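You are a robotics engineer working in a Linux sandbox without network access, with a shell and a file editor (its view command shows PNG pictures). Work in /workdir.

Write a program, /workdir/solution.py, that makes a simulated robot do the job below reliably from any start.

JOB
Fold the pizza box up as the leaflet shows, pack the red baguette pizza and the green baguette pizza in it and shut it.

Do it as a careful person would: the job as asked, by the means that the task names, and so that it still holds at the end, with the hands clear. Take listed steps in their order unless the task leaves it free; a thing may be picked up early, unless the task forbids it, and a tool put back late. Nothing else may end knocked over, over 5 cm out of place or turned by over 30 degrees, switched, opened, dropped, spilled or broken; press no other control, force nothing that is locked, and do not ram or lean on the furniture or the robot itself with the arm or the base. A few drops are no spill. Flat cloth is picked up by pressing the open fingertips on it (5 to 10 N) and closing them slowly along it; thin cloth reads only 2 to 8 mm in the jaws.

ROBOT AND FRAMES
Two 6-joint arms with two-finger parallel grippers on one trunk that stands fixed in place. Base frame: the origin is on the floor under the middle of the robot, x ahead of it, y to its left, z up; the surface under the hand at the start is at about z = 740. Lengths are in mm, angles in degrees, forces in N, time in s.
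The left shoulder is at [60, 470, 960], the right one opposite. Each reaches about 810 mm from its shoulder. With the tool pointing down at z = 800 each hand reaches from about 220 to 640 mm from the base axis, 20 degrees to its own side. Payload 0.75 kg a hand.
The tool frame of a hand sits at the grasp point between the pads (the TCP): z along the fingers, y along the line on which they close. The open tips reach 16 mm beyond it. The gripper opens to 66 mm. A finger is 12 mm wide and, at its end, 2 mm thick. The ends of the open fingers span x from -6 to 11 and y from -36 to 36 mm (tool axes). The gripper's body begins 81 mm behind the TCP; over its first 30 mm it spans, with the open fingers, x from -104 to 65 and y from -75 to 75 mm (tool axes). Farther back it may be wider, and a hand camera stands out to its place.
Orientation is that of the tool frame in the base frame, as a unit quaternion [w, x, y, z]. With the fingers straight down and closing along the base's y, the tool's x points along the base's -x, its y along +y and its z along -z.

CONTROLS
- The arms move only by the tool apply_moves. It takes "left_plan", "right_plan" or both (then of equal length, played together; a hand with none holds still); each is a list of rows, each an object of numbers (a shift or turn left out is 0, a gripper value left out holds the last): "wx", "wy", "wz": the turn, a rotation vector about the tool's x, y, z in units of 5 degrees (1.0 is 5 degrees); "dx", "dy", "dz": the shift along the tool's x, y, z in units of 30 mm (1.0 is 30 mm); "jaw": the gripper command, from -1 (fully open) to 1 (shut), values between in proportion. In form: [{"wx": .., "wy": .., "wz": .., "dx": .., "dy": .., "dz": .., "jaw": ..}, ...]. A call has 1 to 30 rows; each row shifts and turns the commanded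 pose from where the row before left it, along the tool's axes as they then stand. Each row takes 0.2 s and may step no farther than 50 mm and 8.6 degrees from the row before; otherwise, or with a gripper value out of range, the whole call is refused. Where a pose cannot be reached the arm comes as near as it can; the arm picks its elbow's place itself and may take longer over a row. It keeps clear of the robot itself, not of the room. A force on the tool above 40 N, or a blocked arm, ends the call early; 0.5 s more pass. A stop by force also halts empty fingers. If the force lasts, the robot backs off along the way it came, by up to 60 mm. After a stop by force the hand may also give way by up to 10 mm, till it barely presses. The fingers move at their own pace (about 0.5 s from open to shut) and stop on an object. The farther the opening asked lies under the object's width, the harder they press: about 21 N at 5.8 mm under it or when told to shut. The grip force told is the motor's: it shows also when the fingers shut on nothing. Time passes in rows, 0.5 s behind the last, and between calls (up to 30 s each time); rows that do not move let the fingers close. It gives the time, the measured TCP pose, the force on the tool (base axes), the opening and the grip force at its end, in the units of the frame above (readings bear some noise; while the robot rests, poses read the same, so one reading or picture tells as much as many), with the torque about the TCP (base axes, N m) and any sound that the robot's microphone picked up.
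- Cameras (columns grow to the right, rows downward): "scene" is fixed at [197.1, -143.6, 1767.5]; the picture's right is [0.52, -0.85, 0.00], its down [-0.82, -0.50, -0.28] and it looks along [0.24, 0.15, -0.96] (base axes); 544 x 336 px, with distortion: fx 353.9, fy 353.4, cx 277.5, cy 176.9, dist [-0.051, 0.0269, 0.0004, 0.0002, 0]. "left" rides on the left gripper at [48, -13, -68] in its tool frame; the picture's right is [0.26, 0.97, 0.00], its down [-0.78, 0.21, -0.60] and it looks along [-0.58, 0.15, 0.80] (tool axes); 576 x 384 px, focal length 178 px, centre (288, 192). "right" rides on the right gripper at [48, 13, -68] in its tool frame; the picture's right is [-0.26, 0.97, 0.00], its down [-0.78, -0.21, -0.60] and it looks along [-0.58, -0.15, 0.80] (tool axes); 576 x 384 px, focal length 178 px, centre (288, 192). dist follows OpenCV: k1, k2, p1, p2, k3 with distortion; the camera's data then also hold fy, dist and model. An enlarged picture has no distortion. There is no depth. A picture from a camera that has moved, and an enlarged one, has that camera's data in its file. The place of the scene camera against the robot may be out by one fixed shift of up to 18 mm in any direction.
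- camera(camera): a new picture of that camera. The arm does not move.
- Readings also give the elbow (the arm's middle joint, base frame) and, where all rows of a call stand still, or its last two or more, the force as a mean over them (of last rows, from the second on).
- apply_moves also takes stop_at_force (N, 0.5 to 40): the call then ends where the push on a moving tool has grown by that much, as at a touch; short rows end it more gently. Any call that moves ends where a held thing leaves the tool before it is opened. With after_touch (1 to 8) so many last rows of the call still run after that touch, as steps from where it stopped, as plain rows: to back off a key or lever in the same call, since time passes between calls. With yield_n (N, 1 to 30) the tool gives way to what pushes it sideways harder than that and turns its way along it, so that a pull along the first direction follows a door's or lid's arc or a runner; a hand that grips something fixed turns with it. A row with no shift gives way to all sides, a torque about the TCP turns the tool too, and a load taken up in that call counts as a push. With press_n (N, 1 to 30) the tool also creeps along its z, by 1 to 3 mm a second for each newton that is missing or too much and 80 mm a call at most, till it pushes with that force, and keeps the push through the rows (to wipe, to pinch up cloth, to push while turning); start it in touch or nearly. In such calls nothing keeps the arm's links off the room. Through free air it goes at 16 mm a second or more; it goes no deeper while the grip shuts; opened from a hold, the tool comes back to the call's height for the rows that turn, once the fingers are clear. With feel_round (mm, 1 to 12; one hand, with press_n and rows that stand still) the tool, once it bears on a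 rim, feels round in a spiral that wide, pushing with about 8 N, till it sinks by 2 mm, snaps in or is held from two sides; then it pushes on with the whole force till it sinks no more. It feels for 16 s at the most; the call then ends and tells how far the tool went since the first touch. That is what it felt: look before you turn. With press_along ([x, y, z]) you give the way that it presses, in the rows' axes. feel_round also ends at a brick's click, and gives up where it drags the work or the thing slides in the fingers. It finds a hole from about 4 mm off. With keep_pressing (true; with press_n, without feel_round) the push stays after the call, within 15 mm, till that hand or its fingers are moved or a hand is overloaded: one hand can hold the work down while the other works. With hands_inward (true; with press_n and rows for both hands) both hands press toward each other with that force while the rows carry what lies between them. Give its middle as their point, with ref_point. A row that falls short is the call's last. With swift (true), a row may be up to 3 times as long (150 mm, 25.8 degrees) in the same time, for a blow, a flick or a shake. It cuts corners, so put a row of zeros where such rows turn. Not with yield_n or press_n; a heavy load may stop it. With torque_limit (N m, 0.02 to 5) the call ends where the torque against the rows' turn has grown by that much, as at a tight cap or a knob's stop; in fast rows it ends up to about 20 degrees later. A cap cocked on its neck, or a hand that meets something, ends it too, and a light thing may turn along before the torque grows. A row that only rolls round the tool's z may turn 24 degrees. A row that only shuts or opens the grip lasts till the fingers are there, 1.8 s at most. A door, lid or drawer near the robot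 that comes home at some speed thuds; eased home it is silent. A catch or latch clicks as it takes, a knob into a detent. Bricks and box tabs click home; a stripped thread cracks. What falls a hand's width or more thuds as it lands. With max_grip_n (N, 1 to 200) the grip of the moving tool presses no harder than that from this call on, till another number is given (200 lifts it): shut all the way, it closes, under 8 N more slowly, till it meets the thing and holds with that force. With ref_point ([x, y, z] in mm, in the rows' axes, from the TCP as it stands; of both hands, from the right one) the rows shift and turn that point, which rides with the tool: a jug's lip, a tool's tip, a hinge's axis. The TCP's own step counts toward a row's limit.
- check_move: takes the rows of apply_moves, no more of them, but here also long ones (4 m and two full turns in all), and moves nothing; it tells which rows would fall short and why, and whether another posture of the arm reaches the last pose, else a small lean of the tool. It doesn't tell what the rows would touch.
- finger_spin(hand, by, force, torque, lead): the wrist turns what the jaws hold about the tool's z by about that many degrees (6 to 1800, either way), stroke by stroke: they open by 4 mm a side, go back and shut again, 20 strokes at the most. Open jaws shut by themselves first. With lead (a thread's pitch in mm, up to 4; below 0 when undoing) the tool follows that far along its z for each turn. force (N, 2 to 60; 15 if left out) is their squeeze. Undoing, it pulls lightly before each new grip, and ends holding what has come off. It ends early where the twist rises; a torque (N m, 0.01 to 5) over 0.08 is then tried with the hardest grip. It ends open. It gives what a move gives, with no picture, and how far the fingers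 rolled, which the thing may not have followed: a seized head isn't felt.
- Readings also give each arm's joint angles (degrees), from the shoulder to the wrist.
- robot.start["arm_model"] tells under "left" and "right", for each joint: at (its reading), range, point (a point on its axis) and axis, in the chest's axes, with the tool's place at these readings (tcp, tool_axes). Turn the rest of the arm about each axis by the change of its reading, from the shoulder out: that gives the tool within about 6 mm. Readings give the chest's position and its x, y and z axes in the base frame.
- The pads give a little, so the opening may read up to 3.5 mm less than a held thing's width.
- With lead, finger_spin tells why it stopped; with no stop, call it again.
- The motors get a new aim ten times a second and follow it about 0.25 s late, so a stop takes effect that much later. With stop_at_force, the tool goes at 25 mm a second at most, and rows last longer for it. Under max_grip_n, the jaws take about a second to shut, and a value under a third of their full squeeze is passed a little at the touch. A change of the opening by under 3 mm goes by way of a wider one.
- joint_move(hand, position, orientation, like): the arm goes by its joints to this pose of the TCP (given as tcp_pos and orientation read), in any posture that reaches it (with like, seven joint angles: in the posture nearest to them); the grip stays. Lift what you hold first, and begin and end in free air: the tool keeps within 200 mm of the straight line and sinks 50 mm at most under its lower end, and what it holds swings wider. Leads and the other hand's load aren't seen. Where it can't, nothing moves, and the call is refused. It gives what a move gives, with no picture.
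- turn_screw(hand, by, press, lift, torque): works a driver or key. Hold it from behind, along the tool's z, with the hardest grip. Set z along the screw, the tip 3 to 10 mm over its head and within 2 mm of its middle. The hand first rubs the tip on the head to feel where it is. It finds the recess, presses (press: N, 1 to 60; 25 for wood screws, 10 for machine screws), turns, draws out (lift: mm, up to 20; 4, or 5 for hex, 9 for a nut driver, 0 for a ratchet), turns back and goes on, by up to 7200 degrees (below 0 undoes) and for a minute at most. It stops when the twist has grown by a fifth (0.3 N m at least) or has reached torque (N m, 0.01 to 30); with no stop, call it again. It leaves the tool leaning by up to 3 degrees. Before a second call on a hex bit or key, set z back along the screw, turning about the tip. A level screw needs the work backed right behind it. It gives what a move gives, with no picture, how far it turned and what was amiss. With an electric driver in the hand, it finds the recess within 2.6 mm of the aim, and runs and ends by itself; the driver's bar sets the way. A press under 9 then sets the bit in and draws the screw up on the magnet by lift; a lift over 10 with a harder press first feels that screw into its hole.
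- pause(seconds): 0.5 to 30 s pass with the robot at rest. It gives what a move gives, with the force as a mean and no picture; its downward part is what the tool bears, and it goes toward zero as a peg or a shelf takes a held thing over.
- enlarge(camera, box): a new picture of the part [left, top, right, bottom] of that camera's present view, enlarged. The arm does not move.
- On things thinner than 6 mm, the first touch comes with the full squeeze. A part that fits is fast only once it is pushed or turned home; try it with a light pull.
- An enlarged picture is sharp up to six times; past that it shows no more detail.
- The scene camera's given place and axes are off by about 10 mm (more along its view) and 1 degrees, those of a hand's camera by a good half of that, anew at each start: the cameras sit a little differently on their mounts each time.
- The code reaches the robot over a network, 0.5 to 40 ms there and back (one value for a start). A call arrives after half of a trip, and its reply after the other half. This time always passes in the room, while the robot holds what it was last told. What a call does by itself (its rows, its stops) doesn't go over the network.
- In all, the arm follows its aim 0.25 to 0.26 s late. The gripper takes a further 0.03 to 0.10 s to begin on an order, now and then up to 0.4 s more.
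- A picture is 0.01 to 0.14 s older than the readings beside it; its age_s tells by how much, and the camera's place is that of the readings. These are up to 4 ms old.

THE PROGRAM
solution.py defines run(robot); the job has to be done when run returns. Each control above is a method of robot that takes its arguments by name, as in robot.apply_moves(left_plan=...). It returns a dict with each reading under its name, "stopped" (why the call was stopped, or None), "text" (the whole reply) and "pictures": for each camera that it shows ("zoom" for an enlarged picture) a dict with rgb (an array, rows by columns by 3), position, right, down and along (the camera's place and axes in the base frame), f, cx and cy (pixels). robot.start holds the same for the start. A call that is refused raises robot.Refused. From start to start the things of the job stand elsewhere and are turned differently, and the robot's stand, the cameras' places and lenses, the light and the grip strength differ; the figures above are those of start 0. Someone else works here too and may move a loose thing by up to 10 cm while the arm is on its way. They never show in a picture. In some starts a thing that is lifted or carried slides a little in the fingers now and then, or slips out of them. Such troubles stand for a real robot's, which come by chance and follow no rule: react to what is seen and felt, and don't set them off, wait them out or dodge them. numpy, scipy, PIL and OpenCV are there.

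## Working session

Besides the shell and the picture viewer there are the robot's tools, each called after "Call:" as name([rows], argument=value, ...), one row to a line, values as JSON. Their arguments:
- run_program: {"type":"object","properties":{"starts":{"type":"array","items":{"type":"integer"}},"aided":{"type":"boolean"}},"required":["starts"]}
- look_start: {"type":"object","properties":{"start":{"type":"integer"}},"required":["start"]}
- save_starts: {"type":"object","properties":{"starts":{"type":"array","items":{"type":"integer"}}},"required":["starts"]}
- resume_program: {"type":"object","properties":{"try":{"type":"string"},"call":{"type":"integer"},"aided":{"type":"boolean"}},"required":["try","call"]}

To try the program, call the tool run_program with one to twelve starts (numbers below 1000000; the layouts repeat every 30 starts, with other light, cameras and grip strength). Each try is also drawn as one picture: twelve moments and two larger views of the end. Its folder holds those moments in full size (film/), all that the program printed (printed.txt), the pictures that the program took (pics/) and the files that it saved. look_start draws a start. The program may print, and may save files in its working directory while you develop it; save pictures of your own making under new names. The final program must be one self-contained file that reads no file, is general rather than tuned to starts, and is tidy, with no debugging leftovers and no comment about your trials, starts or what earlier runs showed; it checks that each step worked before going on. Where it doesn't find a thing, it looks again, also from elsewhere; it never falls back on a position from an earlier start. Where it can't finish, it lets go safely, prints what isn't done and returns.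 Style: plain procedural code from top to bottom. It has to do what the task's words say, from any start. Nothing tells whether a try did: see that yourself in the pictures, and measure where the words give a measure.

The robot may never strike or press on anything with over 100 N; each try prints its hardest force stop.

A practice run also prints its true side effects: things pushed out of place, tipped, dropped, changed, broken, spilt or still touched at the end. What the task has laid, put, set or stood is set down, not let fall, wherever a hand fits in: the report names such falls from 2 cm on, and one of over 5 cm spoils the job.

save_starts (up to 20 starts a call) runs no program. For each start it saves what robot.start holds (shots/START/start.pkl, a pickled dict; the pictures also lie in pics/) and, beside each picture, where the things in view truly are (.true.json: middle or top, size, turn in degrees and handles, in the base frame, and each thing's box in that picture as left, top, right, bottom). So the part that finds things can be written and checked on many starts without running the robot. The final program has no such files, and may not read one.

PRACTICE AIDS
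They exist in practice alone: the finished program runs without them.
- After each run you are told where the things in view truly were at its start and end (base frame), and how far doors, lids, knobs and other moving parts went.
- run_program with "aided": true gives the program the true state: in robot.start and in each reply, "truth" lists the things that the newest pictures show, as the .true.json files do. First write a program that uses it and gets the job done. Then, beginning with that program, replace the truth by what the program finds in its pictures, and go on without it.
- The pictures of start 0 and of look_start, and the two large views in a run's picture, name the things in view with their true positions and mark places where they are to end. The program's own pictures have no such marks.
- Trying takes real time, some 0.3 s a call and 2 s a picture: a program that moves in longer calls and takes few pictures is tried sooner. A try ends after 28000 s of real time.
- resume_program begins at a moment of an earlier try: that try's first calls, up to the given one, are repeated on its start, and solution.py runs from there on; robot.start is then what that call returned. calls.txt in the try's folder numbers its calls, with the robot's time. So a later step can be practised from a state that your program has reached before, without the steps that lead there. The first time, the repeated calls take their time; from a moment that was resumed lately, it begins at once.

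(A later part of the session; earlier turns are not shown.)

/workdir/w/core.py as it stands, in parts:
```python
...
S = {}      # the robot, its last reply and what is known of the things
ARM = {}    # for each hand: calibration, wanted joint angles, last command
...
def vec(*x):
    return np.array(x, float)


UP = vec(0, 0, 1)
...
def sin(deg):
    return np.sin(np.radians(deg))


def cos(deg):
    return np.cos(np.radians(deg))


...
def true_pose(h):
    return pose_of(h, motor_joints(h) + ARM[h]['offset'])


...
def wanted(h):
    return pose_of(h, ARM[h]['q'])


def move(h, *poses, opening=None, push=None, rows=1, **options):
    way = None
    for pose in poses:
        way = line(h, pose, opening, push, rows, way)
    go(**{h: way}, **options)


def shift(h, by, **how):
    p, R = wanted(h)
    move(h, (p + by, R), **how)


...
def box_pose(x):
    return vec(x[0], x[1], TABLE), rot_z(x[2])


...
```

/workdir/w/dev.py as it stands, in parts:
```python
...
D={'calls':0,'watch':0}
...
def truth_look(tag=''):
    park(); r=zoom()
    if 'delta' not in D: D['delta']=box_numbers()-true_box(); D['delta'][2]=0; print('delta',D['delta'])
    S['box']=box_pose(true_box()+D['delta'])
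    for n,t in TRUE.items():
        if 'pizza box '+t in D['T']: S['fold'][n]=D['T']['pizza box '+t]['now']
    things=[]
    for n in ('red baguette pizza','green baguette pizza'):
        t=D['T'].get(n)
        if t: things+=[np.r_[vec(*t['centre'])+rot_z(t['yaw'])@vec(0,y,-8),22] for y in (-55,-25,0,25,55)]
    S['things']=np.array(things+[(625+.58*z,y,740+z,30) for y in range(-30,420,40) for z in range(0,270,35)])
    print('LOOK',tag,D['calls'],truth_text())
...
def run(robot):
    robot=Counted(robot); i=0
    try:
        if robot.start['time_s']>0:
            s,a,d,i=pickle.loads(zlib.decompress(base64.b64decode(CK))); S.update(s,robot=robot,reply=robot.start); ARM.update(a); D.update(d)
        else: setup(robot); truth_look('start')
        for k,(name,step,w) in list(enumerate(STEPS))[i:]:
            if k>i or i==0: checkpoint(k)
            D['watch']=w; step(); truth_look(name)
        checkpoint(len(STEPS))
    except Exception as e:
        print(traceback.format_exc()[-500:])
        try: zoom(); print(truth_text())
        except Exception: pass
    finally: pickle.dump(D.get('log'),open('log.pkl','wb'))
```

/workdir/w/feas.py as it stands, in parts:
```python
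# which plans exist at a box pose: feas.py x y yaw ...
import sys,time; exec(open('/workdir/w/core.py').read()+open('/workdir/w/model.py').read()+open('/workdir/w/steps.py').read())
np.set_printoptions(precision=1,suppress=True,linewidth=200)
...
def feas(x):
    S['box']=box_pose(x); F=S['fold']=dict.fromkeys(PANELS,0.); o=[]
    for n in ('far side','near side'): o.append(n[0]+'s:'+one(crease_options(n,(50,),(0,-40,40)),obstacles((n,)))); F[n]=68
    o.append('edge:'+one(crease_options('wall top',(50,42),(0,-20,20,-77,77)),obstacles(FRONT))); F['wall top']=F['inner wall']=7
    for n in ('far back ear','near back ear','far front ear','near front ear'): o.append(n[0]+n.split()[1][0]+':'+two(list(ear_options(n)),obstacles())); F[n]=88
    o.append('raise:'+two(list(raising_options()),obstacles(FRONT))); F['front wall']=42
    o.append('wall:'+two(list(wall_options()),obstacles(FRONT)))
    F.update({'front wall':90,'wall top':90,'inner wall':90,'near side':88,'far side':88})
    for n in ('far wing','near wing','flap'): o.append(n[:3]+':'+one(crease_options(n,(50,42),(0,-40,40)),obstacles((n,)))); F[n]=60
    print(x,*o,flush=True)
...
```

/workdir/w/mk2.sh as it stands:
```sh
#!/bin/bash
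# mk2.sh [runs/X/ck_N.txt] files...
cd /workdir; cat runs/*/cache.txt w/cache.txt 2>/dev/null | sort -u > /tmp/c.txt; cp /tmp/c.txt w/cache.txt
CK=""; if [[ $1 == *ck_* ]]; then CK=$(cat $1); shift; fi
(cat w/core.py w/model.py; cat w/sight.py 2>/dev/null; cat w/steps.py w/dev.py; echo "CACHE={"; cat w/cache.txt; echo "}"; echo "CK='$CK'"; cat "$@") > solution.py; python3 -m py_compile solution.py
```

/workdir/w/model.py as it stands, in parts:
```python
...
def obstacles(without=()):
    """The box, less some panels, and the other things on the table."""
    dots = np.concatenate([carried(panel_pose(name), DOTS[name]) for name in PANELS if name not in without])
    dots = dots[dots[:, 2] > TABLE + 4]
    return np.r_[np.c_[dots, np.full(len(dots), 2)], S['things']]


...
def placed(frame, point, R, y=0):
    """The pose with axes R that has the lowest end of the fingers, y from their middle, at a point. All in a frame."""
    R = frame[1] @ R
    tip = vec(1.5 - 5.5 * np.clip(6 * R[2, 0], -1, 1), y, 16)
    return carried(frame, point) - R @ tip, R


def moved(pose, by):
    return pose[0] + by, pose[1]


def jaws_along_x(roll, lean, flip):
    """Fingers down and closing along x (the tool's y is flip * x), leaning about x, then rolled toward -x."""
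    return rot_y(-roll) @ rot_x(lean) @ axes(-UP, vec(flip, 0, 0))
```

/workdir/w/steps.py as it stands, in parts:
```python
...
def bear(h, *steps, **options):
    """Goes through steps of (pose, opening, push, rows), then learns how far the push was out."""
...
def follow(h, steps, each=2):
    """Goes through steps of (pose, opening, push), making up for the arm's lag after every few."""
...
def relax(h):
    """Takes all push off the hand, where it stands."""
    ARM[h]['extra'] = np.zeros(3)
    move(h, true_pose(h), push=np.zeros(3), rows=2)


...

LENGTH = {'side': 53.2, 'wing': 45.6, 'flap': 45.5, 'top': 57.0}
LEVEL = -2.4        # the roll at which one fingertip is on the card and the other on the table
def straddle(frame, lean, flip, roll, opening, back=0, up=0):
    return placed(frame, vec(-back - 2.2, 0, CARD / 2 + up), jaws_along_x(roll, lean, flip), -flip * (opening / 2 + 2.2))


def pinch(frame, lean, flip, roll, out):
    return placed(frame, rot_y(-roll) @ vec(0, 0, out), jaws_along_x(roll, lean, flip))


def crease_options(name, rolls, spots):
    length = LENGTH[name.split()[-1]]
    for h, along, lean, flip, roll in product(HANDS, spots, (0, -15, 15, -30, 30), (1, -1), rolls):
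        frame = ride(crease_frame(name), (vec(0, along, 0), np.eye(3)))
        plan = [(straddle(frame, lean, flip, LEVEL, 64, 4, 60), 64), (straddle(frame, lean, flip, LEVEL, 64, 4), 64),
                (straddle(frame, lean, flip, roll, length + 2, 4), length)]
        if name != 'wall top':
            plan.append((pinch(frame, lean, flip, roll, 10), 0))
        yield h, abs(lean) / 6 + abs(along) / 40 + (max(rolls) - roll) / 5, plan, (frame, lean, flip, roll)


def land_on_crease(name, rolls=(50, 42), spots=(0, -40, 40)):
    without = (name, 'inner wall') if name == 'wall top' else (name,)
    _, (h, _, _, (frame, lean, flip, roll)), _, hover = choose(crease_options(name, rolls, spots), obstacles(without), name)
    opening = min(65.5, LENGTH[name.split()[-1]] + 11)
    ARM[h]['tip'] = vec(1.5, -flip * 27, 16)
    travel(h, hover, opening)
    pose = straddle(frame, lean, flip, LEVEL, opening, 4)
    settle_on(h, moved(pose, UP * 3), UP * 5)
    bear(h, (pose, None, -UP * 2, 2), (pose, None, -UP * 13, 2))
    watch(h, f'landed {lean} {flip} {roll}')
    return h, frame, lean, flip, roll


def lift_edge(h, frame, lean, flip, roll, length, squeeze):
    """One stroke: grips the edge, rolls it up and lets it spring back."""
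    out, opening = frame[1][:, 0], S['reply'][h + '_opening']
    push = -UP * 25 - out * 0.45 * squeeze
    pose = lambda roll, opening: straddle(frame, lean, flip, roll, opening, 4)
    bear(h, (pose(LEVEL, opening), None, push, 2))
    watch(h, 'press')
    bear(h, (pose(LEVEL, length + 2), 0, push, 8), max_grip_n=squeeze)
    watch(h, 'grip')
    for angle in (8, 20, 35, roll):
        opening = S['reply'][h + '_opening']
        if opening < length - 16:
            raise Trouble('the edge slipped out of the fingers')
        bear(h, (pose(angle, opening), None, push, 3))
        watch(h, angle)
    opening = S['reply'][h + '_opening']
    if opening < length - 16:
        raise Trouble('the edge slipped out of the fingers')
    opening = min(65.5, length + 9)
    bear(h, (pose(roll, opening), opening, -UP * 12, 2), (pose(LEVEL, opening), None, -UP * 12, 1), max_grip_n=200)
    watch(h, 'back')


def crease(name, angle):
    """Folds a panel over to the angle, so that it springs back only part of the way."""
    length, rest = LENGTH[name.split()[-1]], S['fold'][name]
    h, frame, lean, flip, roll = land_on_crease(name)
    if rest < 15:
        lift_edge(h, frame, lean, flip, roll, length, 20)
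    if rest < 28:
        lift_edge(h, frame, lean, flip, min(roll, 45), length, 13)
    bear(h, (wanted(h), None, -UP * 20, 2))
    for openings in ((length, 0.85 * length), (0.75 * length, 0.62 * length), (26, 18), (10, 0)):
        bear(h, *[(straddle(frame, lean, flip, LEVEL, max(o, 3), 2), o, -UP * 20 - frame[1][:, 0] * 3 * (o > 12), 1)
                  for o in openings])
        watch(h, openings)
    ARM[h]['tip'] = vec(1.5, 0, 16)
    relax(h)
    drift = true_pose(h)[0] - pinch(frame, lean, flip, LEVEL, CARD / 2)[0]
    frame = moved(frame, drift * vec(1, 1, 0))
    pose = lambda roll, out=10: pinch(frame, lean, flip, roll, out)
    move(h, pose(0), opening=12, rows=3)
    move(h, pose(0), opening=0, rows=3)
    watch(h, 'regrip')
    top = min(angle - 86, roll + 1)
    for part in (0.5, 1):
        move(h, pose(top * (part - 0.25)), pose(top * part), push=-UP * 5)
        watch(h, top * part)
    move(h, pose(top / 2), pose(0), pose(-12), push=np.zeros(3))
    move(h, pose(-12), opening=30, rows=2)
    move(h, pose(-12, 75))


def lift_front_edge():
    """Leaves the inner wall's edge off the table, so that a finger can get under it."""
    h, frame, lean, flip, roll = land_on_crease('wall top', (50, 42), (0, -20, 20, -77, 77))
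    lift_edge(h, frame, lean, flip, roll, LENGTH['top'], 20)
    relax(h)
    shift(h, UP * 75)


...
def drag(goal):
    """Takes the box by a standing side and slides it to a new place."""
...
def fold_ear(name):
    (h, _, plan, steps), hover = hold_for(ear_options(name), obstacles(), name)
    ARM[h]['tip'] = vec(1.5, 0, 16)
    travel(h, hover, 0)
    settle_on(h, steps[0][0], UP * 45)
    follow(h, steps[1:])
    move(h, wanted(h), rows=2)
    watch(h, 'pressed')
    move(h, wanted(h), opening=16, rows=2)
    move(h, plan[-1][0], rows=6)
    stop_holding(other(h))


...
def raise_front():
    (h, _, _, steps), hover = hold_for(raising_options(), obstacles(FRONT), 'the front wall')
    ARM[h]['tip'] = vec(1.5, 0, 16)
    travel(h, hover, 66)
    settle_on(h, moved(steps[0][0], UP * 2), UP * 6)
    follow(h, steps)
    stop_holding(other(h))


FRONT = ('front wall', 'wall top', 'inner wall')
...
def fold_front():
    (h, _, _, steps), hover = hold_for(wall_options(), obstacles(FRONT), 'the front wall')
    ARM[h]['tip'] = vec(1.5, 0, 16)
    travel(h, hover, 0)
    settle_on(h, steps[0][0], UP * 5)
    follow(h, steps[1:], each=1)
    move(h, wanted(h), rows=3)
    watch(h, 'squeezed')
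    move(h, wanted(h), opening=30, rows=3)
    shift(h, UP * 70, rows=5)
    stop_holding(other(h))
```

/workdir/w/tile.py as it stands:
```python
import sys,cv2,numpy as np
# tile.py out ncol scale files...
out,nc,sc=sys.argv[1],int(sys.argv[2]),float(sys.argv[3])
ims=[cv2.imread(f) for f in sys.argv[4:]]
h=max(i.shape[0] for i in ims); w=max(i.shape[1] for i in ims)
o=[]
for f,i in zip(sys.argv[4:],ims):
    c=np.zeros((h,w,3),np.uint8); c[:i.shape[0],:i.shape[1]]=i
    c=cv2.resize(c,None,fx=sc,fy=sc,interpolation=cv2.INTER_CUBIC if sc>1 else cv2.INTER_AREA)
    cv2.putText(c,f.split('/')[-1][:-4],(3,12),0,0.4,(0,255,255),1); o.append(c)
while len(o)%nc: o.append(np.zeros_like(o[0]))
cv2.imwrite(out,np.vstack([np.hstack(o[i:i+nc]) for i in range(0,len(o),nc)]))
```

Call:
run_program(starts=[22], aided=true)

```text
start 22: the program ran to its end; ended at 108 s after 99 calls; force stops 0; side effects: pizza box left side is still touched; picture: runs/039_start22/film.png
truly, at the start (base frame, mm): pizza box middle [382.0, 96.0, 741.0], turned 2.0 degrees; red baguette pizza middle [612.0, -184.0, 761.0], turned -52.0 degrees; pizza box inside top [382.0, 98.0, 743.0], turned 2.0 degrees; green baguette pizza middle [573.0, -129.0, 761.0], turned -57.0 degrees; pizza box left back ear middle [260.0, 215.0, 741.0], turned to 0.0 degrees (shut 90.0, open 0.0); pizza box left side middle [264.0, 92.0, 741.0], turned to -0.0 degrees (shut 90.0, open 0.0); pizza box back wall middle [378.0, 219.0, 741.0], turned to -0.0 degrees (shut 90.0, open 0.0); pizza box left lid wing middle [267.0, 337.0, 741.0], turned to 0.0 degrees (shut 90.0, open 0.0); pizza box lid middle [375.0, 337.0, 741.0], turned to 0.0 degrees (shut 90.0, open 0.0); pizza box right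 back ear middle [496.0, 222.0, 741.0], turned to 0.0 degrees (shut 90.0, open 0.0); pizza box right side middle [500.0, 99.0, 741.0], turned to 0.0 degrees (shut 90.0, open 0.0); pizza box left front ear middle [267.0, -30.0, 741.0], turned to -0.0 degrees (shut 90.0, open 0.0); pizza box front wall middle [385.0, -27.0, 741.0], turned to -0.0 degrees (shut 90.0, open 0.0); pizza box wall top middle [386.0, -57.0, 741.0], turned to -0.0 degrees (shut 90.0, open 0.0); pizza box right lid wing middle [483.0, 344.0, 741.0], turned to 0.0 degrees (shut 90.0, open 0.0); pizza box inner wall middle [387.0, -87.0, 741.0], turned to -0.0 degrees (shut 90.0, open 0.0)
truly, at the end (base frame, mm): pizza box middle [407.0, 93.0, 742.0], turned 3.0 degrees; red baguette pizza middle [612.0, -184.0, 761.0], turned -52.0 degrees; pizza box inside top [407.0, 94.0, 743.0], turned 3.0 degrees; green baguette pizza middle [573.0, -129.0, 761.0], turned -57.0 degrees; pizza box left side middle [303.0, 86.0, 765.0], turned to 62.4 degrees (shut 90.0, open 0.0); pizza box left back ear middle [296.0, 209.0, 765.0], turned to 0.1 degrees (shut 90.0, open 0.0); pizza box back wall middle [400.0, 216.0, 742.0], turned to 0.0 degrees (shut 90.0, open 0.0); pizza box left front ear middle [311.0, -36.0, 765.0], turned to 0.2 degrees (shut 90.0, open 0.0); pizza box front wall middle [414.0, -30.0, 742.0], turned to 0.4 degrees (shut 90.0, open 0.0); pizza box left lid wing middle [284.0, 331.0, 742.0], turned to 0.0 degrees (shut 90.0, open 0.0); pizza box wall top middle [416.0, -60.0, 742.0], turned to -0.1 degrees (shut 90.0, open 0.0); pizza box right side middle [520.0, 100.0, 757.0], turned to 34.7 degrees (shut 90.0, open 0.0); pizza box lid middle [392.0, 334.0, 742.0], turned to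 -0.1 degrees (shut 90.0, open 0.0); pizza box right back ear middle [513.0, 222.0, 757.0], turned to 0.1 degrees (shut 90.0, open 0.0); pizza box inner wall middle [418.0, -90.0, 742.0], turned to -0.1 degrees (shut 90.0, open 0.0); red napkin middle [386.0, -402.0, 757.0], its own corners [[403.0, -472.0, 741.0], [484.0, -377.0, 764.0], [423.0, -279.0, 741.0], [307.0, -412.0, 741.0]], 34% lying open
truly, parts that move: pizza box left back ear turns from 90 (shut) to 0 (open) degrees: 0 at the start, 0 to 0.1 on the way, 0.1 at the end; pizza box left side turns from 90 (shut) to 0 (open) degrees: -0 at the start, -0 to 62.4 on the way, 62.4 at the end; pizza box back wall turns from 90 (shut) to 0 (open) degrees: -0 at the start, -0.2 to 0.2 on the way, 0 at the end; pizza box left lid wing turns from 90 (shut) to 0 (open) degrees: 0 at the start, 0 to 0 on the way, 0 at the end; pizza box lid turns from 90 (shut) to 0 (open) degrees: 0 at the start, -0.2 to 0.2 on the way, -0.1 at the end; pizza box right back ear turns from 90 (shut) to 0 (open) degrees: 0 at the start, 0 to 0.2 on the way, 0.1 at the end; pizza box right side turns from 90 (shut) to 0 (open) degrees: 0 at the start, 0 to 93.2 on the way, 34.7 at the end; pizza box left front ear turns from 90 (shut) to 0 (open) degrees: -0 at the start, -0 to 0.3 on the way, 0.2 at the end
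.0 fs=18 ffe=1
   l (39.900000000000006, 32.984) [78, 45, 6] e [1, -5, -2] f [8, -3, 17] o 40.4 19.2 4.0 fs=21 ffe=1
   l (26, 18) [78, 44, 10] e [-7, -5, -7] f [9, -6, 19] o 32.4 25.9 4.0 fs=28
   l (10, 0) [78, 44, 11] e [-14, -5, -8] f [7, -3, 17] o 30.5 25.9 4.0 fs=31
   l regrip [111, 40, 22] e [-4, 3, -11] f [-2, 0, 14] o 16.8 25.6 2.0 fs=48
   l 21.5 [108, 38, 31] e [-5, 5, -20] f [-5, 3, 21] o 16.8 25.6 3.0 fs=70
   l 43 [106, 32, 35] e [-6, 10, -26] f [-7, 4, 28] o 16.3 26.2 4.0 fs=93
LOOK far 61 [387, 92, 742] 3.0 fs=93?
  [ck step 1 call 62]
LOOK drag 72 [397, 91, 741] 3.0 fs=93?
  [ck step 2 call 73]
   l landed 0 1 42 [-94, 41, 3] e [2, 0, 0] f [-2, 3, 24] o 65.9 0.1 
   l press [-93, 41, 3] e [0, 0, 0] f [-8, -1, 22] o 64.5 0.0 
   l grip [-87, 41, 3] e [-1, -1, 0] f [-11, 3, 24] o 54.1 18.1 
   l 8 [-86, 41, 3] e [-2, -1, 0] f [-9, 0, 23] o 53.6 17.3 
   l 20 [-85, 41, 4] e [-2, -1, 0] f [-10, -2, 23] o 52.1 13.6 
   l 35 [-85, 41, 3] e [-1, -1, 0] f [-10, 1, 25] o 49.9 18.1 
   l 42 [-85, 41, 3] e [0, -1, 0] f [-10, 1, 26] o 49.9 18.0 
   l back [-92, 41, 3] e [0, -1, -1] f [3, -5, 9] o 62.9 1.4 
   l press [-91, 41, 3] e [-1, -1, -1] f [-4, 0, 22] o 61.8 0.0 
   l grip [-85, 42, 3] e [-3, -1, -1] f [-7, 2, 26] o 47.8 12.8 
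   l 8 [-85, 42, 3] e [0, -1, 0] f [-8, 2, 30] o 47.8 12.2 
   l 20 [-84, 42, 3] e [0, -1, 0] f [-7, 1, 27] o 47.4 12.0 
   l 35 [-84, 42, 2] e [0, -1, 0] f [-6, -1, 25] o 47.7 11.6 
   l 42 [-84, 42, 2] e [-1, -1, 0] f [-6, 0, 25] o 47.3 12.8 
   l back [-91, 42, 3] e [0, -1, -1] f [4, -2, 9] o 62.5 0.8 
   l (53.2, 45.22) [-83, 42, 3] e [-2, -1, 0] f [-6, 5, 26] o 44.8 0.0 
   l (39.900000000000006, 32.984) [-83, 41, 3] e [3, -1, 0] f [-8, 2, 25] o 43.0 23.8 
   l (26, 18) [-82, 41, 4] e [11, -1, -1] f [-9, 4, 27] o 43.0 22.7 
   l (10, 0) [-82, 41, 4] e [18, -1, -1] f [-6, 5, 25] o 42.9 23.0 
   STOP 108.4 stopped in row 3 (left hand): the held thing left the tool; the commanded pose is now the 
^^^^^^^^^^^^^^^
  File "solution.py", line 891, in crease
    move(h, pose(0), opening=12, rows=3)
    ~~~~^^^^^^^^^^^^^^^^^^^^^^^^^^^^^^^^
  File "solution.py", line 252, in move
    go(**{h: way}, **options)
    ~~^^^^^^^^^^^^^^^^^^^^^^^
  File "solution.py", line 205, in go
    raise Trouble(f"the arm stopped: {S['reply']['stopped'] or 'it fell short'}")
<run_path>.Trouble: the arm stopped: stopped in row 3 (left hand): the held thing left the tool; the commanded pose is now the measured one

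[407, 93, 742] 3.0 ns=62 fs=35
```

```bash
cd /workdir; head -28 runs/039_start22/printed.txt; ls runs/039_start22/pics | wc -l
```

```text
delta [-2.6 -3.2  0. ]
LOOK start 5 [382, 96, 741] 2.0 
  [ck step 0 call 6]
   l landed 0 1 42 [92, 41, 2] e [1, 0, 0] f [0, 1, 20] o 66.1 0.0 2.0 
   l press [92, 41, 3] e [2, 0, 0] f [0, 5, 23] o 66.1 0.0 2.0 
   l grip [86, 42, 3] e [2, -2, 0] f [13, -3, 22] o 50.7 17.8 3.0 ffe=1
   l 8 [82, 42, 3] e [4, -2, 0] f [10, -1, 25] o 49.7 16.0 3.0 fs=10 ffe=1
   l 20 [81, 42, 3] e [4, -2, 0] f [9, 0, 25] o 49.7 16.0 3.0 fs=22 ffe=1
   l 35 [81, 42, 3] e [4, -2, 0] f [3, 3, 30] o 49.7 15.8 3.0 fs=37 ffe=1
   l 42 [80, 42, 3] e [5, -2, 0] f [5, 3, 30] o 49.6 15.3 3.0 fs=44 ffe=1
   l back [84, 42, 3] e [7, -2, 0] f [-1, 1, 10] o 62.0 0.2 3.0 fs=16 ffe=1
   l press [84, 42, 4] e [7, -2, -1] f [2, 1, 24] o 62.2 1.1 3.0 fs=16 ffe=1
   l grip [82, 43, 3] e [6, -3, 0] f [12, -5, 20] o 46.9 12.5 3.0 fs=14 ffe=1
   l 8 [78, 43, 3] e [6, -3, 0] f [9, -1, 25] o 47.0 11.9 4.0 fs=24 ffe=1
   l 20 [77, 43, 3] e [6, -3, 0] f [5, 0, 28] o 47.0 11.9 4.0 fs=36 ffe=1
   l 35 [77, 43, 2] e [7, -3, 0] f [0, 4, 30] o 47.0 12.5 4.0 fs=52 ffe=1
   l 42 [77, 43, 2] e [7, -3, 0] f [0, 5, 28] o 47.0 12.4 4.0 fs=59 ffe=1
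   l back [82, 43, 4] e [9, -3, -1] f [-2, 0, 10] o 61.8 0.0 4.0 fs=25 ffe=1
   l (53.2, 45.22) [78, 46, 4] e [7, -5, 0] f [9, -5, 15] o 45.5 0.1 4.0 fs=18 ffe=1
   l (39.900000000000006, 32.984) [78, 45, 6] e [1, -5, -2] f [8, -3, 17] o 40.4 19.2 4.0 fs=21 ffe=1
   l (26, 18) [78, 44, 10] e [-7, -5, -7] f [9, -6, 19] o 32.4 25.9 4.0 fs=28
   l (10, 0) [78, 44, 11] e [-14, -5, -8] f [7, -3, 17] o 30.5 25.9 4.0 fs=31
   l regrip [111, 40, 22] e [-4, 3, -11] f [-2, 0, 14] o 16.8 25.6 2.0 fs=48
   l 21.5 [108, 38, 31] e [-5, 5, -20] f [-5, 3, 21] o 16.8 25.6 3.0 fs=70
   l 43 [106, 32, 35] e [-6, 10, -26] f [-7, 4, 28] o 16.3 26.2 4.0 fs=93
LOOK far 61 [387, 92, 742] 3.0 fs=93?
  [ck step 1 call 62]
LOOK drag 72 [397, 91, 741] 3.0 fs=93?
60
```

```bash
cd /workdir; cut -c1-170 runs/037_start23/printed.txt | head -24; ls runs/039_start22/pics | sed -n '12,24p' | tr '\n' ' '; P=runs/039_start22/pics; python3 w/tile.py w/t.png 3 0.8 $(ls $P/*zoom.png | sed -n '15,20p')
```

```text
landed [87.6 19.8  3.5] [-0.8, 0.5, 23.2] x [-2.5  6.6  6.4] 60.1 0.1 tilt -2.3   [371, 80, 741] 25.0  
grip [87.4 20.2  3.4] [5.6, -0.3, 20.4] x [-1.4  6.4  4.5] 56.3 8.5 tilt -2.0   [371, 80, 741] 25.0  R=1
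8 [87.3 20.1  3.4] [4.8, 0.2, 21.7] x [-1.5  6.6  3.6] 56.2 8.7 tilt 7.8   [371, 80, 741] 25.0  R=11
20 [87.9 20.1  3.2] [4.2, -0.2, 25.0] x [-2.   6.4  5. ] 55.2 13.3 tilt 19.5   [371, 80, 741] 25.0  R=24
35 [91.7 19.3  3.2] [4.9, 0.6, 24.4] x [-2.1  6.8  6. ] 50.1 15.2 tilt 34.9   [370, 79, 741] 25.0  R=37
50 [91.3 19.3  3. ] [4.9, 1.9, 25.4] x [-2.2  8.2  7.7] 50.1 15.1 tilt 49.7   [370, 79, 741] 25.0  R=52
open [90.9 18.2  3.8] [-1.7, 1.8, 8.8] x [-3.4  9.4  6.9] 61.7 0.1 tilt -1.8   [370, 79, 741] 25.0  R=20
(54, 46) [92.4 18.5  3.7] [6.7, -4.1, 18.6] x [-1.3  6.8  4.2] 46.8 4.1 tilt -2.2   [371, 80, 741] 25.0  R=19
(40, 34) [96.  18.   5.5] [6.7, -4.6, 20.9] x [1.2 3.5 2.7] 41.1 25.2 tilt -1.4   [371, 80, 741] 25.0  R=23
(26, 18) [101.4  17.2   9. ] [9.3, -4.2, 22.3] x [5.6 0.6 2.2] 33.9 33.1 tilt -0.7   [371, 80, 741] 25.0  R=28
(10, 0) [102.1  17.1   9.7] [4.3, -3.5, 21.4] x [ 8.7 -1.9  1.1] 32.9 33.3 tilt 0.1   [371, 79, 741] 25.0  R=29
regrip [97.3  9.9 30.7] [1.0, 2.3, 13.9] x [ 8.7 -1.9  1.1] 9.9 28.7 tilt 1.4   [367, 71, 741] 25.0  R=62
25 [78.   1.7 24.7] [-2.3, -2.9, 13.2] x [ 8.7 -1.9  1.1] 3.7 10.3 tilt 25.9   [375, 65, 741] 25.0  R=111 F=1
51 [73.1  3.1 13.5] [-3.4, 0.7, 13.6] x [ 8.7 -1.9  1.1] 1.9 33.0 tilt 51.1   [375, 66, 741] 25.0  R=138 RB=-3 RF=-3
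done [91.9 12.5 78.3] [0.5, -0.2, -1.7] x [ 8.7 -1.9  1.1] 29.6 0.0 tilt -11.7   [375, 68, 741] 25.0  R=70 RB=-1 RF=-1
012_zoom.png 014_zoom.json 014_zoom.png 017_zoom.json 017_zoom.png 019_zoom.json 019_zoom.png 021_zoom.json 021_zoom.png 023_zoom.json 023_zoom.png 025_zoom.json 025_zoom.png 
```

View /workdir/w/t.png

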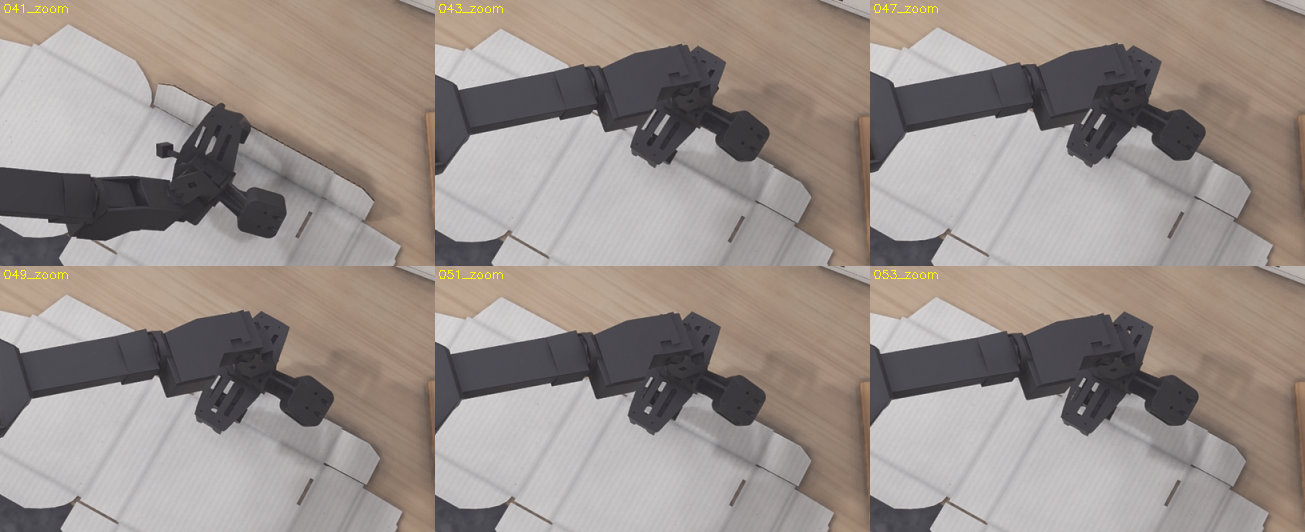

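```bash
cd /workdir; python3 - <<'E'
s=open('/workdir/w/steps.py').read()
old=s[s.index("def crease(name, angle):"):s.index("def lift_front_edge")]
new='''def spring_back(angle):
    """Where a crease comes to rest after being bent to an angle."""
    return max(0.0, 0.55 * (angle - 12))


def crease(name, angle):
    """Folds a panel over to the angle, so that it springs back only part of the way."""
    length, rest = LENGTH[name.split()[-1]], S['fold'][name]
    h, frame, lean, flip, roll = land_on_crease(name)
    while length * sin(rest) < 21:
        lift_edge(h, frame, lean, flip, roll, length, 20 if rest < 12 else 13)
        rest = spring_back(rest + roll + 1)
    relax(h)
    opening, depth = S['reply'][h + '_opening'], length * sin(rest) - 2
    frame = moved(frame, (wanted(h)[0] - straddle(frame, lean, flip, LEVEL, opening)[0]) * vec(1, 1, 0))
    ARM[h]['tip'] = vec(1.5, 0, 16)
    for a in (rest, 42, 58, 74, 88):
        if a >= rest:
            opening = depth * cos(a) / sin(a) + 2
            point = vec(length * cos(a) - opening / 2, 0, length * sin(a) - depth + 1)
            move(h, placed(frame, point, jaws_along_x(0, lean, flip)), opening=opening if a < 80 else 0, rows=2)
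            watch(h, a)
    pose = lambda roll, out: pinch(frame, lean, flip, roll, out)
    bear(h, (pose(0, length - depth - 6), 0, -UP * 6, 3))
    watch(h, 'down')
    relax(h)
    drift = wanted(h)[0] - pose(0, 0)[0]
    frame, out = moved(frame, drift * vec(1, 1, 0)), drift[2]
    top = min(angle - 82, roll + 8)
    for part in (0.5, 1):
        move(h, pose(top * (part - 0.25), out), pose(top * part, out), push=-UP * 4)
        watch(h, top * part)
    S['fold'][name] = rest = spring_back(angle)
    move(h, pose(top / 2, out), pose(0, out), pose(-12, out), push=np.zeros(3))
    move(h, pose(-12, out), opening=40, rows=3)
    move(h, pose(-12, 75))


'''
s=s.replace(old,new)
s=s.replace("plan.append((pinch(frame, lean, flip, roll, 10), 0))","plan.append((pinch(frame, lean, flip, roll + 8, 20), 0))")
open('/workdir/w/steps.py','w').write(s)
s=open('/workdir/w/dev.py').read()
s=s.replace("if 'pizza box '+t in D['T']: S['fold']","if 'pizza box '+t in D['fresh']: S['fold']")
s=s.replace("print(traceback.format_exc()[-500:])","print('EXC',repr(e),[(f.name,f.lineno) for f in traceback.extract_tb(e.__traceback__)][1:])")
open('/workdir/w/dev.py','w').write(s)
E
sed -i "s/lift_edge(h, frame, lean, flip, roll, length, squeeze):/lift_edge(h, frame, lean, flip, roll, length, squeeze):/" w/steps.py
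cat > w/e20.py <<'E'
_w=watch
def watch(h,tag=''):
    if tag in (8,20,35,'press','grip'): return
    _w(h,tag)
STEPS=[('far',lambda:crease('far side',137),2),('drag',lambda:drag(box_pose((400,120,0))),1),('near',lambda:crease('near side',137),2),
('edge',lift_front_edge,1)]
E
w/mk2.sh w/e20.py
```

```text
(no output)
```

Call:
run_program(starts=[22], aided=true)

```text
start 22: the program ran to its end; ended at 123 s after 112 calls; force stops 0; side effects: none; picture: runs/040_start22/film.png
truly, at the start (base frame, mm): pizza box middle [382.0, 96.0, 741.0], turned 2.0 degrees; red baguette pizza middle [612.0, -184.0, 761.0], turned -52.0 degrees; pizza box inside top [382.0, 98.0, 743.0], turned 2.0 degrees; green baguette pizza middle [573.0, -129.0, 761.0], turned -57.0 degrees; pizza box left back ear middle [260.0, 215.0, 741.0], turned to 0.0 degrees (shut 90.0, open 0.0); pizza box left side middle [264.0, 92.0, 741.0], turned to -0.0 degrees (shut 90.0, open 0.0); pizza box back wall middle [378.0, 219.0, 741.0], turned to -0.0 degrees (shut 90.0, open 0.0); pizza box left lid wing middle [267.0, 337.0, 741.0], turned to 0.0 degrees (shut 90.0, open 0.0); pizza box lid middle [375.0, 337.0, 741.0], turned to 0.0 degrees (shut 90.0, open 0.0); pizza box right back ear middle [496.0, 222.0, 741.0], turned to 0.0 degrees (shut 90.0, open 0.0); pizza box right side middle [500.0, 99.0, 741.0], turned to 0.0 degrees (shut 90.0, open 0.0); pizza box left front ear middle [267.0, -30.0, 741.0], turned to -0.0 degrees (shut 90.0, open 0.0); pizza box front wall middle [385.0, -27.0, 741.0], turned to -0.0 degrees (shut 90.0, open 0.0); pizza box wall top middle [386.0, -57.0, 741.0], turned to -0.0 degrees (shut 90.0, open 0.0); pizza box right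 lid wing middle [483.0, 344.0, 741.0], turned to 0.0 degrees (shut 90.0, open 0.0); pizza box inner wall middle [387.0, -87.0, 741.0], turned to -0.0 degrees (shut 90.0, open 0.0)
truly, at the end (base frame, mm): pizza box middle [407.0, 120.0, 742.0], turned 0.0 degrees; red baguette pizza middle [612.0, -184.0, 761.0], turned -52.0 degrees; pizza box inside top [407.0, 122.0, 743.0], turned 0.0 degrees; green baguette pizza middle [573.0, -129.0, 761.0], turned -57.0 degrees; red napkin middle [386.0, -402.0, 757.0], its own corners [[403.0, -472.0, 741.0], [484.0, -377.0, 764.0], [423.0, -279.0, 741.0], [307.0, -412.0, 741.0]], 34% lying open; pizza box left lid wing middle [298.0, 364.0, 742.0], turned to 0.2 degrees (shut 90.0, open 0.0); pizza box lid flap middle [405.0, 475.0, 742.0], turned to 0.1 degrees (shut 90.0, open 0.0); pizza box lid middle [406.0, 361.0, 741.0], turned to 0.1 degrees (shut 90.0, open 0.0); pizza box left back ear middle [305.0, 242.0, 766.0], turned to -1.2 degrees (shut 90.0, open 0.0); pizza box right lid wing middle [514.0, 365.0, 742.0], turned to 0.6 degrees (shut 90.0, open 0.0); pizza box back wall middle [406.0, 243.0, 742.0], turned to -0.1 degrees (shut 90.0, open 0.0); pizza box right back ear middle [508.0, 243.0, 766.0], turned to -1.0 degrees (shut 90.0, open 0.0); brown pot lid middle [441.0, 652.0, 747.0], turned 90.0 degrees; yellow dish cloth middle [614.0, -403.0, 754.0], its own corners [[714.0, -404.0, 751.0], [663.0, -365.0, 741.0], [511.0, -377.0, 741.0], [633.0, -517.0, 742.0]], 37% lying open; pizza box left side middle [306.0, 119.0, 767.0], turned to 69.4 degrees (shut 90.0, open 0.0); blue pot lid middle [536.0, 652.0, 747.0], turned 90.0 degrees
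truly, parts that move: pizza box left back ear turns from 90 (shut) to 0 (open) degrees: 0 at the start, -1.7 to 0.3 on the way, -1.2 at the end; pizza box left side turns from 90 (shut) to 0 (open) degrees: -0 at the start, -0 to 136.9 on the way, 69.4 at the end; pizza box back wall turns from 90 (shut) to 0 (open) degrees: -0 at the start, -0.8 to 0.3 on the way, -0.1 at the end; pizza box left lid wing turns from 90 (shut) to 0 (open) degrees: 0 at the start, 0 to 0.2 on the way, 0.2 at the end; pizza box lid turns from 90 (shut) to 0 (open) degrees: 0 at the start, -0.2 to 0.2 on the way, 0.1 at the end; pizza box right back ear turns from 90 (shut) to 0 (open) degrees: 0 at the start, -2.5 to 0.4 on the way, -1 at the end; pizza box right side turns from 90 (shut) to 0 (open) degrees: 0 at the start, 0 to 138.1 on the way, 69.3 at the end; pizza box left front ear turns from 90 (shut) to 0 (open) degrees: -0 at the start, -1.3 to 0.5 on the way, -1.2 at the end
5 2.0 fs=45
   l back [82, 40, 4] e [9, 1, -1] f [-2, 2, 12] o 62.5 0.0 2.0 fs=15
   l 42 [76, 41, 3] e [8, -1, -1] f [0, 5, 29] o 46.7 12.8 3.0 fs=57
   l back [82, 41, 4] e [9, -1, -1] f [-3, 0, 9] o 62.5 0.1 3.0 fs=24
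   l 26.427500000000002 [107, 43, 4] e [-4, -2, 0] f [4, -2, 0] o 45.6 0.4 3.0 fs=24
   l 42 [107, 43, 15] e [-3, -2, 1] f [0, 1, 0] o 26.6 2.8 3.0 fs=38
   l 58 [102, 45, 24] e [-3, -4, 2] f [4, -2, 0] o 15.4 8.7 3.0 fs=52
   l 74 [94, 44, 30] e [-6, -4, 2] f [4, -2, 0] o 11.5 12.3 3.0 fs=49
   l 88 [87, 44, 37] e [-8, -4, -3] f [4, -2, 3] o 8.0 25.7 3.0 fs=61
   l down [88, 44, 36] e [-9, -3, -9] f [3, 2, 16] o 7.6 25.9 3.0 fs=61
   l 25.0 [78, 43, 43] e [-5, 1, -10] f [-2, 2, 12] o 7.4 26.0 3.0 fs=86
   l 50 [62, 38, 28] e [-1, 5, -4] f [-3, -1, 10] o 2.1 23.2 4.0 fs=138 ffe=-2 fbe=-2
LOOK far 52 [382, 100, 741] 2.0 fs=138? ffe=-2? fbe=-1
  [ck step 1 call 53]
LOOK drag 63 [402, 123, 741] 0.0 fs=138? ffe=-2? fbe=-1
  [ck step 2 call 64]
   l landed 0 1 42 [-94, 41, 3] e [2, -1, -1] f [-2, 3, 21] o 66.0 0.0 0.0 fs=70 ffe=-2? fbe=-1
   l 42 [-86, 41, 3] e [1, -1, 0] f [-10, 1, 26] o 49.2 18.4 0.0 ns=45 fs=70 ffe=-2? fbe=-1
   l back [-94, 42, 4] e [3, -2, -2] f [5, -4, 8] o 62.5 1.3 -1.0 ns=16 fs=70 ffe=-2? fbe=-1
   l 42 [-88, 43, 2] e [3, -3, 0] f [-6, -1, 24] o 47.4 10.1 -1.0 ns=60 fs=70 ffe=-2? fbe=-1
   l back [-95, 43, 3] e [3, -3, -1] f [3, -2, 11] o 63.0 0.8 -1.0 ns=25 fs=70 ffe=-2? fbe=-1
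   l 26.457750000000004 [-116, 39, 6] e [1, 4, -2] f [-1, 1, 0] o 45.7 0.3 0.0 ns=25 fs=70 ffe=-2? fbe=-1
   l 42 [-116, 39, 18] e [-1, 3, -1] f [1, -2, -2] o 26.0 2.1 0.0 t1 ns=36 fs=70 ffe=-2? fbe=-1
   l 58 [-111, 39, 27] e [0, 3, -1] f [-2, 0, -1] o 17.0 4.1 0.0 t1 ns=48 fs=69 ffe=-2? fbe=-1
   l 74 [-100, 39, 34] e [0, 4, -2] f [-1, 0, -2] o 11.1 9.8 0.0 t2 ns=57 fs=69 ffe=-2? fbe=-1
   l 88 [-89, 38, 37] e [-2, 4, -3] f [-2, 1, 2] o 3.4 25.7 0.0 ns=82 fs=69 ffe=-2? fbe=-1
   l down [-85, 38, 37] e [-5, 4, -10] f [-2, 5, 21] o 2.2 26.2 0.0 ns=88 fs=69 ffe=-2? fbe=-1
   l 25.0 [-70, 36, 35] e [0, 3, -1] f [-2, 2, 3] o 1.9 25.6 -1.0 ns=113 fs=69 ffe=-1 fbe=-1
   l 50 [-58, 35, 26] e [0, 3, -2] f [-4, 3, 3] o 2.1 25.7 -1.0 ns=137 fs=69 nfe=-1 ffe=-1 nbe=-2 fbe=-1
LOOK near 110 [407, 120, 742] 0.0 ns=69 fs=69? nfe=-1? ffe=-1? nbe=-1 fbe=-1 fw=1
  [ck step 3 call 111]
EXC Trouble('no hand can get at wall top') [('lift_front_edge', 913), ('land_on_crease', 839), ('choose', 672)]
[407, 120, 742] 0.0 ns=69 fs=69? nfe=-1? ffe=-1? nbe=-1 fbe=-1 fw=1
```

```bash
cd /workdir; python3 - <<'E'
s=open('/workdir/w/steps.py').read()
old=s[s.index("    while length * sin(rest) < 21:"):s.index("    drift = wanted(h)[0] - pose(0, 0)[0]")]
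new='''    while rest < 28:
        lift_edge(h, frame, lean, flip, roll, length, 20 if rest < 12 else 13)
        rest = spring_back(rest + roll)
    relax(h)
    opening, depth = S['reply'][h + '_opening'], length * sin(rest) - 2
    frame = moved(frame, (wanted(h)[0] - straddle(frame, lean, flip, LEVEL, opening)[0]) * vec(1, 1, 0))
    ARM[h]['tip'] = vec(1.5, 0, 16)

    def fork(a, lower):
        opening = depth * cos(a) / sin(a) + 2
        point = vec(length * cos(a) - opening / 2, 0, length * sin(a) - depth - lower)
        return placed(frame, point, jaws_along_x(0, lean, flip)), opening

    for a, lower in ((rest, -1), (max(rest, 42), 1), (max(rest, 55), 3)):
        pose, opening = fork(a, lower)
        move(h, pose, opening=opening, rows=2)
        watch(h, a)
    for _ in range(7):
        move(h, true_pose(h), opening=0, push=-UP * 4, rows=2)
        watch(h, 'shut')
        if S['reply'][h + '_opening'] < 4.5:
            break
    pose = lambda roll, out: pinch(frame, lean, flip, roll, out)
    relax(h)
'''
s=s.replace(old,new)
s=s.replace("'top': 57.0}","'wall': 51.5}").replace("if name != 'wall top':","if name != 'inner wall':")
s=s.replace("""    without = (name, 'inner wall') if name == 'wall top' else (name,)
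""","").replace("obstacles(without), name)","obstacles([name]), name)")
s=s.replace("""land_on_crease('wall top', (50, 42), (0, -20, 20, -77, 77))
    lift_edge(h, frame, lean, flip, roll, LENGTH['top'], 20)
""","""land_on_crease('inner wall', (38, 31), (0, -20, 20, -50, 50))
    lift_edge(h, frame, lean, flip, roll, LENGTH['wall'], 20)
    S['fold']['inner wall'] = spring_back(roll)
""")
s=s.replace("for angle in (8, 20, 35, roll):","for angle in (8, roll * 0.45, roll * 0.75, roll):")
s=s.replace("(0, -15, 15, -30, 30), (1, -1), rolls)","(0, -15, 15, -28, 28), (1, -1), rolls)")
s=s.replace("""    move(h, plan[-1][0], rows=6)
""","""    move(h, plan[-1][0], rows=6)
    S['fold'][name] = 88
""").replace("""    follow(h, steps)
    stop_holding""","""    follow(h, steps)
    S['fold']['front wall'] = 42
    stop_holding""").replace("""    shift(h, UP * 70, rows=5)
""","""    shift(h, UP * 70, rows=5)
    S['fold'].update(dict.fromkeys(FRONT + ('near side', 'far side'), 90))
""")
open('/workdir/w/steps.py','w').write(s)
s=open('/workdir/w/feas.py').read()
s=s.replace("crease_options('wall top',(50,42),(0,-20,20,-77,77))","crease_options('inner wall',(38,31),(0,-20,20,-50,50))")
open('/workdir/w/feas.py','w').write(s)
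E
python3 w/feas.py 404 117 0 400 140 0 400 60 0
cat > w/e20.py <<'E'
_w=watch
def watch(h,tag=''):
    if isinstance(tag,(int,float)) and tag<36 or tag in ('press','grip','back'): return
    _w(h,tag)
STEPS=[('far',lambda:crease('far side',137),1),('drag',lambda:drag(box_pose((398,110,0))),1),('near',lambda:crease('near side',137),1),
('edge',lift_front_edge,1),('fbe',lambda:fold_ear('far back ear'),2),('nbe',lambda:fold_ear('near back ear'),0),('ffe',lambda:fold_ear('far front ear'),1),('nfe',lambda:fold_ear('near front ear'),0)]
E
w/mk2.sh w/e20.py
```

```text
[404.0, 117.0, 0.0] fs:-- ns:-- edge:r3 fb:l11 nb:l10 ff:r4 nf:r11 raise:r11 wall:r5 far:l7 nea:l10 fla:l10
[400.0, 140.0, 0.0] fs:-- ns:-- edge:l-0 fb:l10 nb:l10 ff:r1 nf:r11 raise:r11 wall:r1 far:l6 nea:l9 fla:l10
[400.0, 60.0, 0.0] fs:-- ns:-- edge:r9 fb:l11 nb:l10 ff:r9 nf:r11 raise:r11 wall:r11 far:l7 nea:l10 fla:l10
9.182683944702148
```

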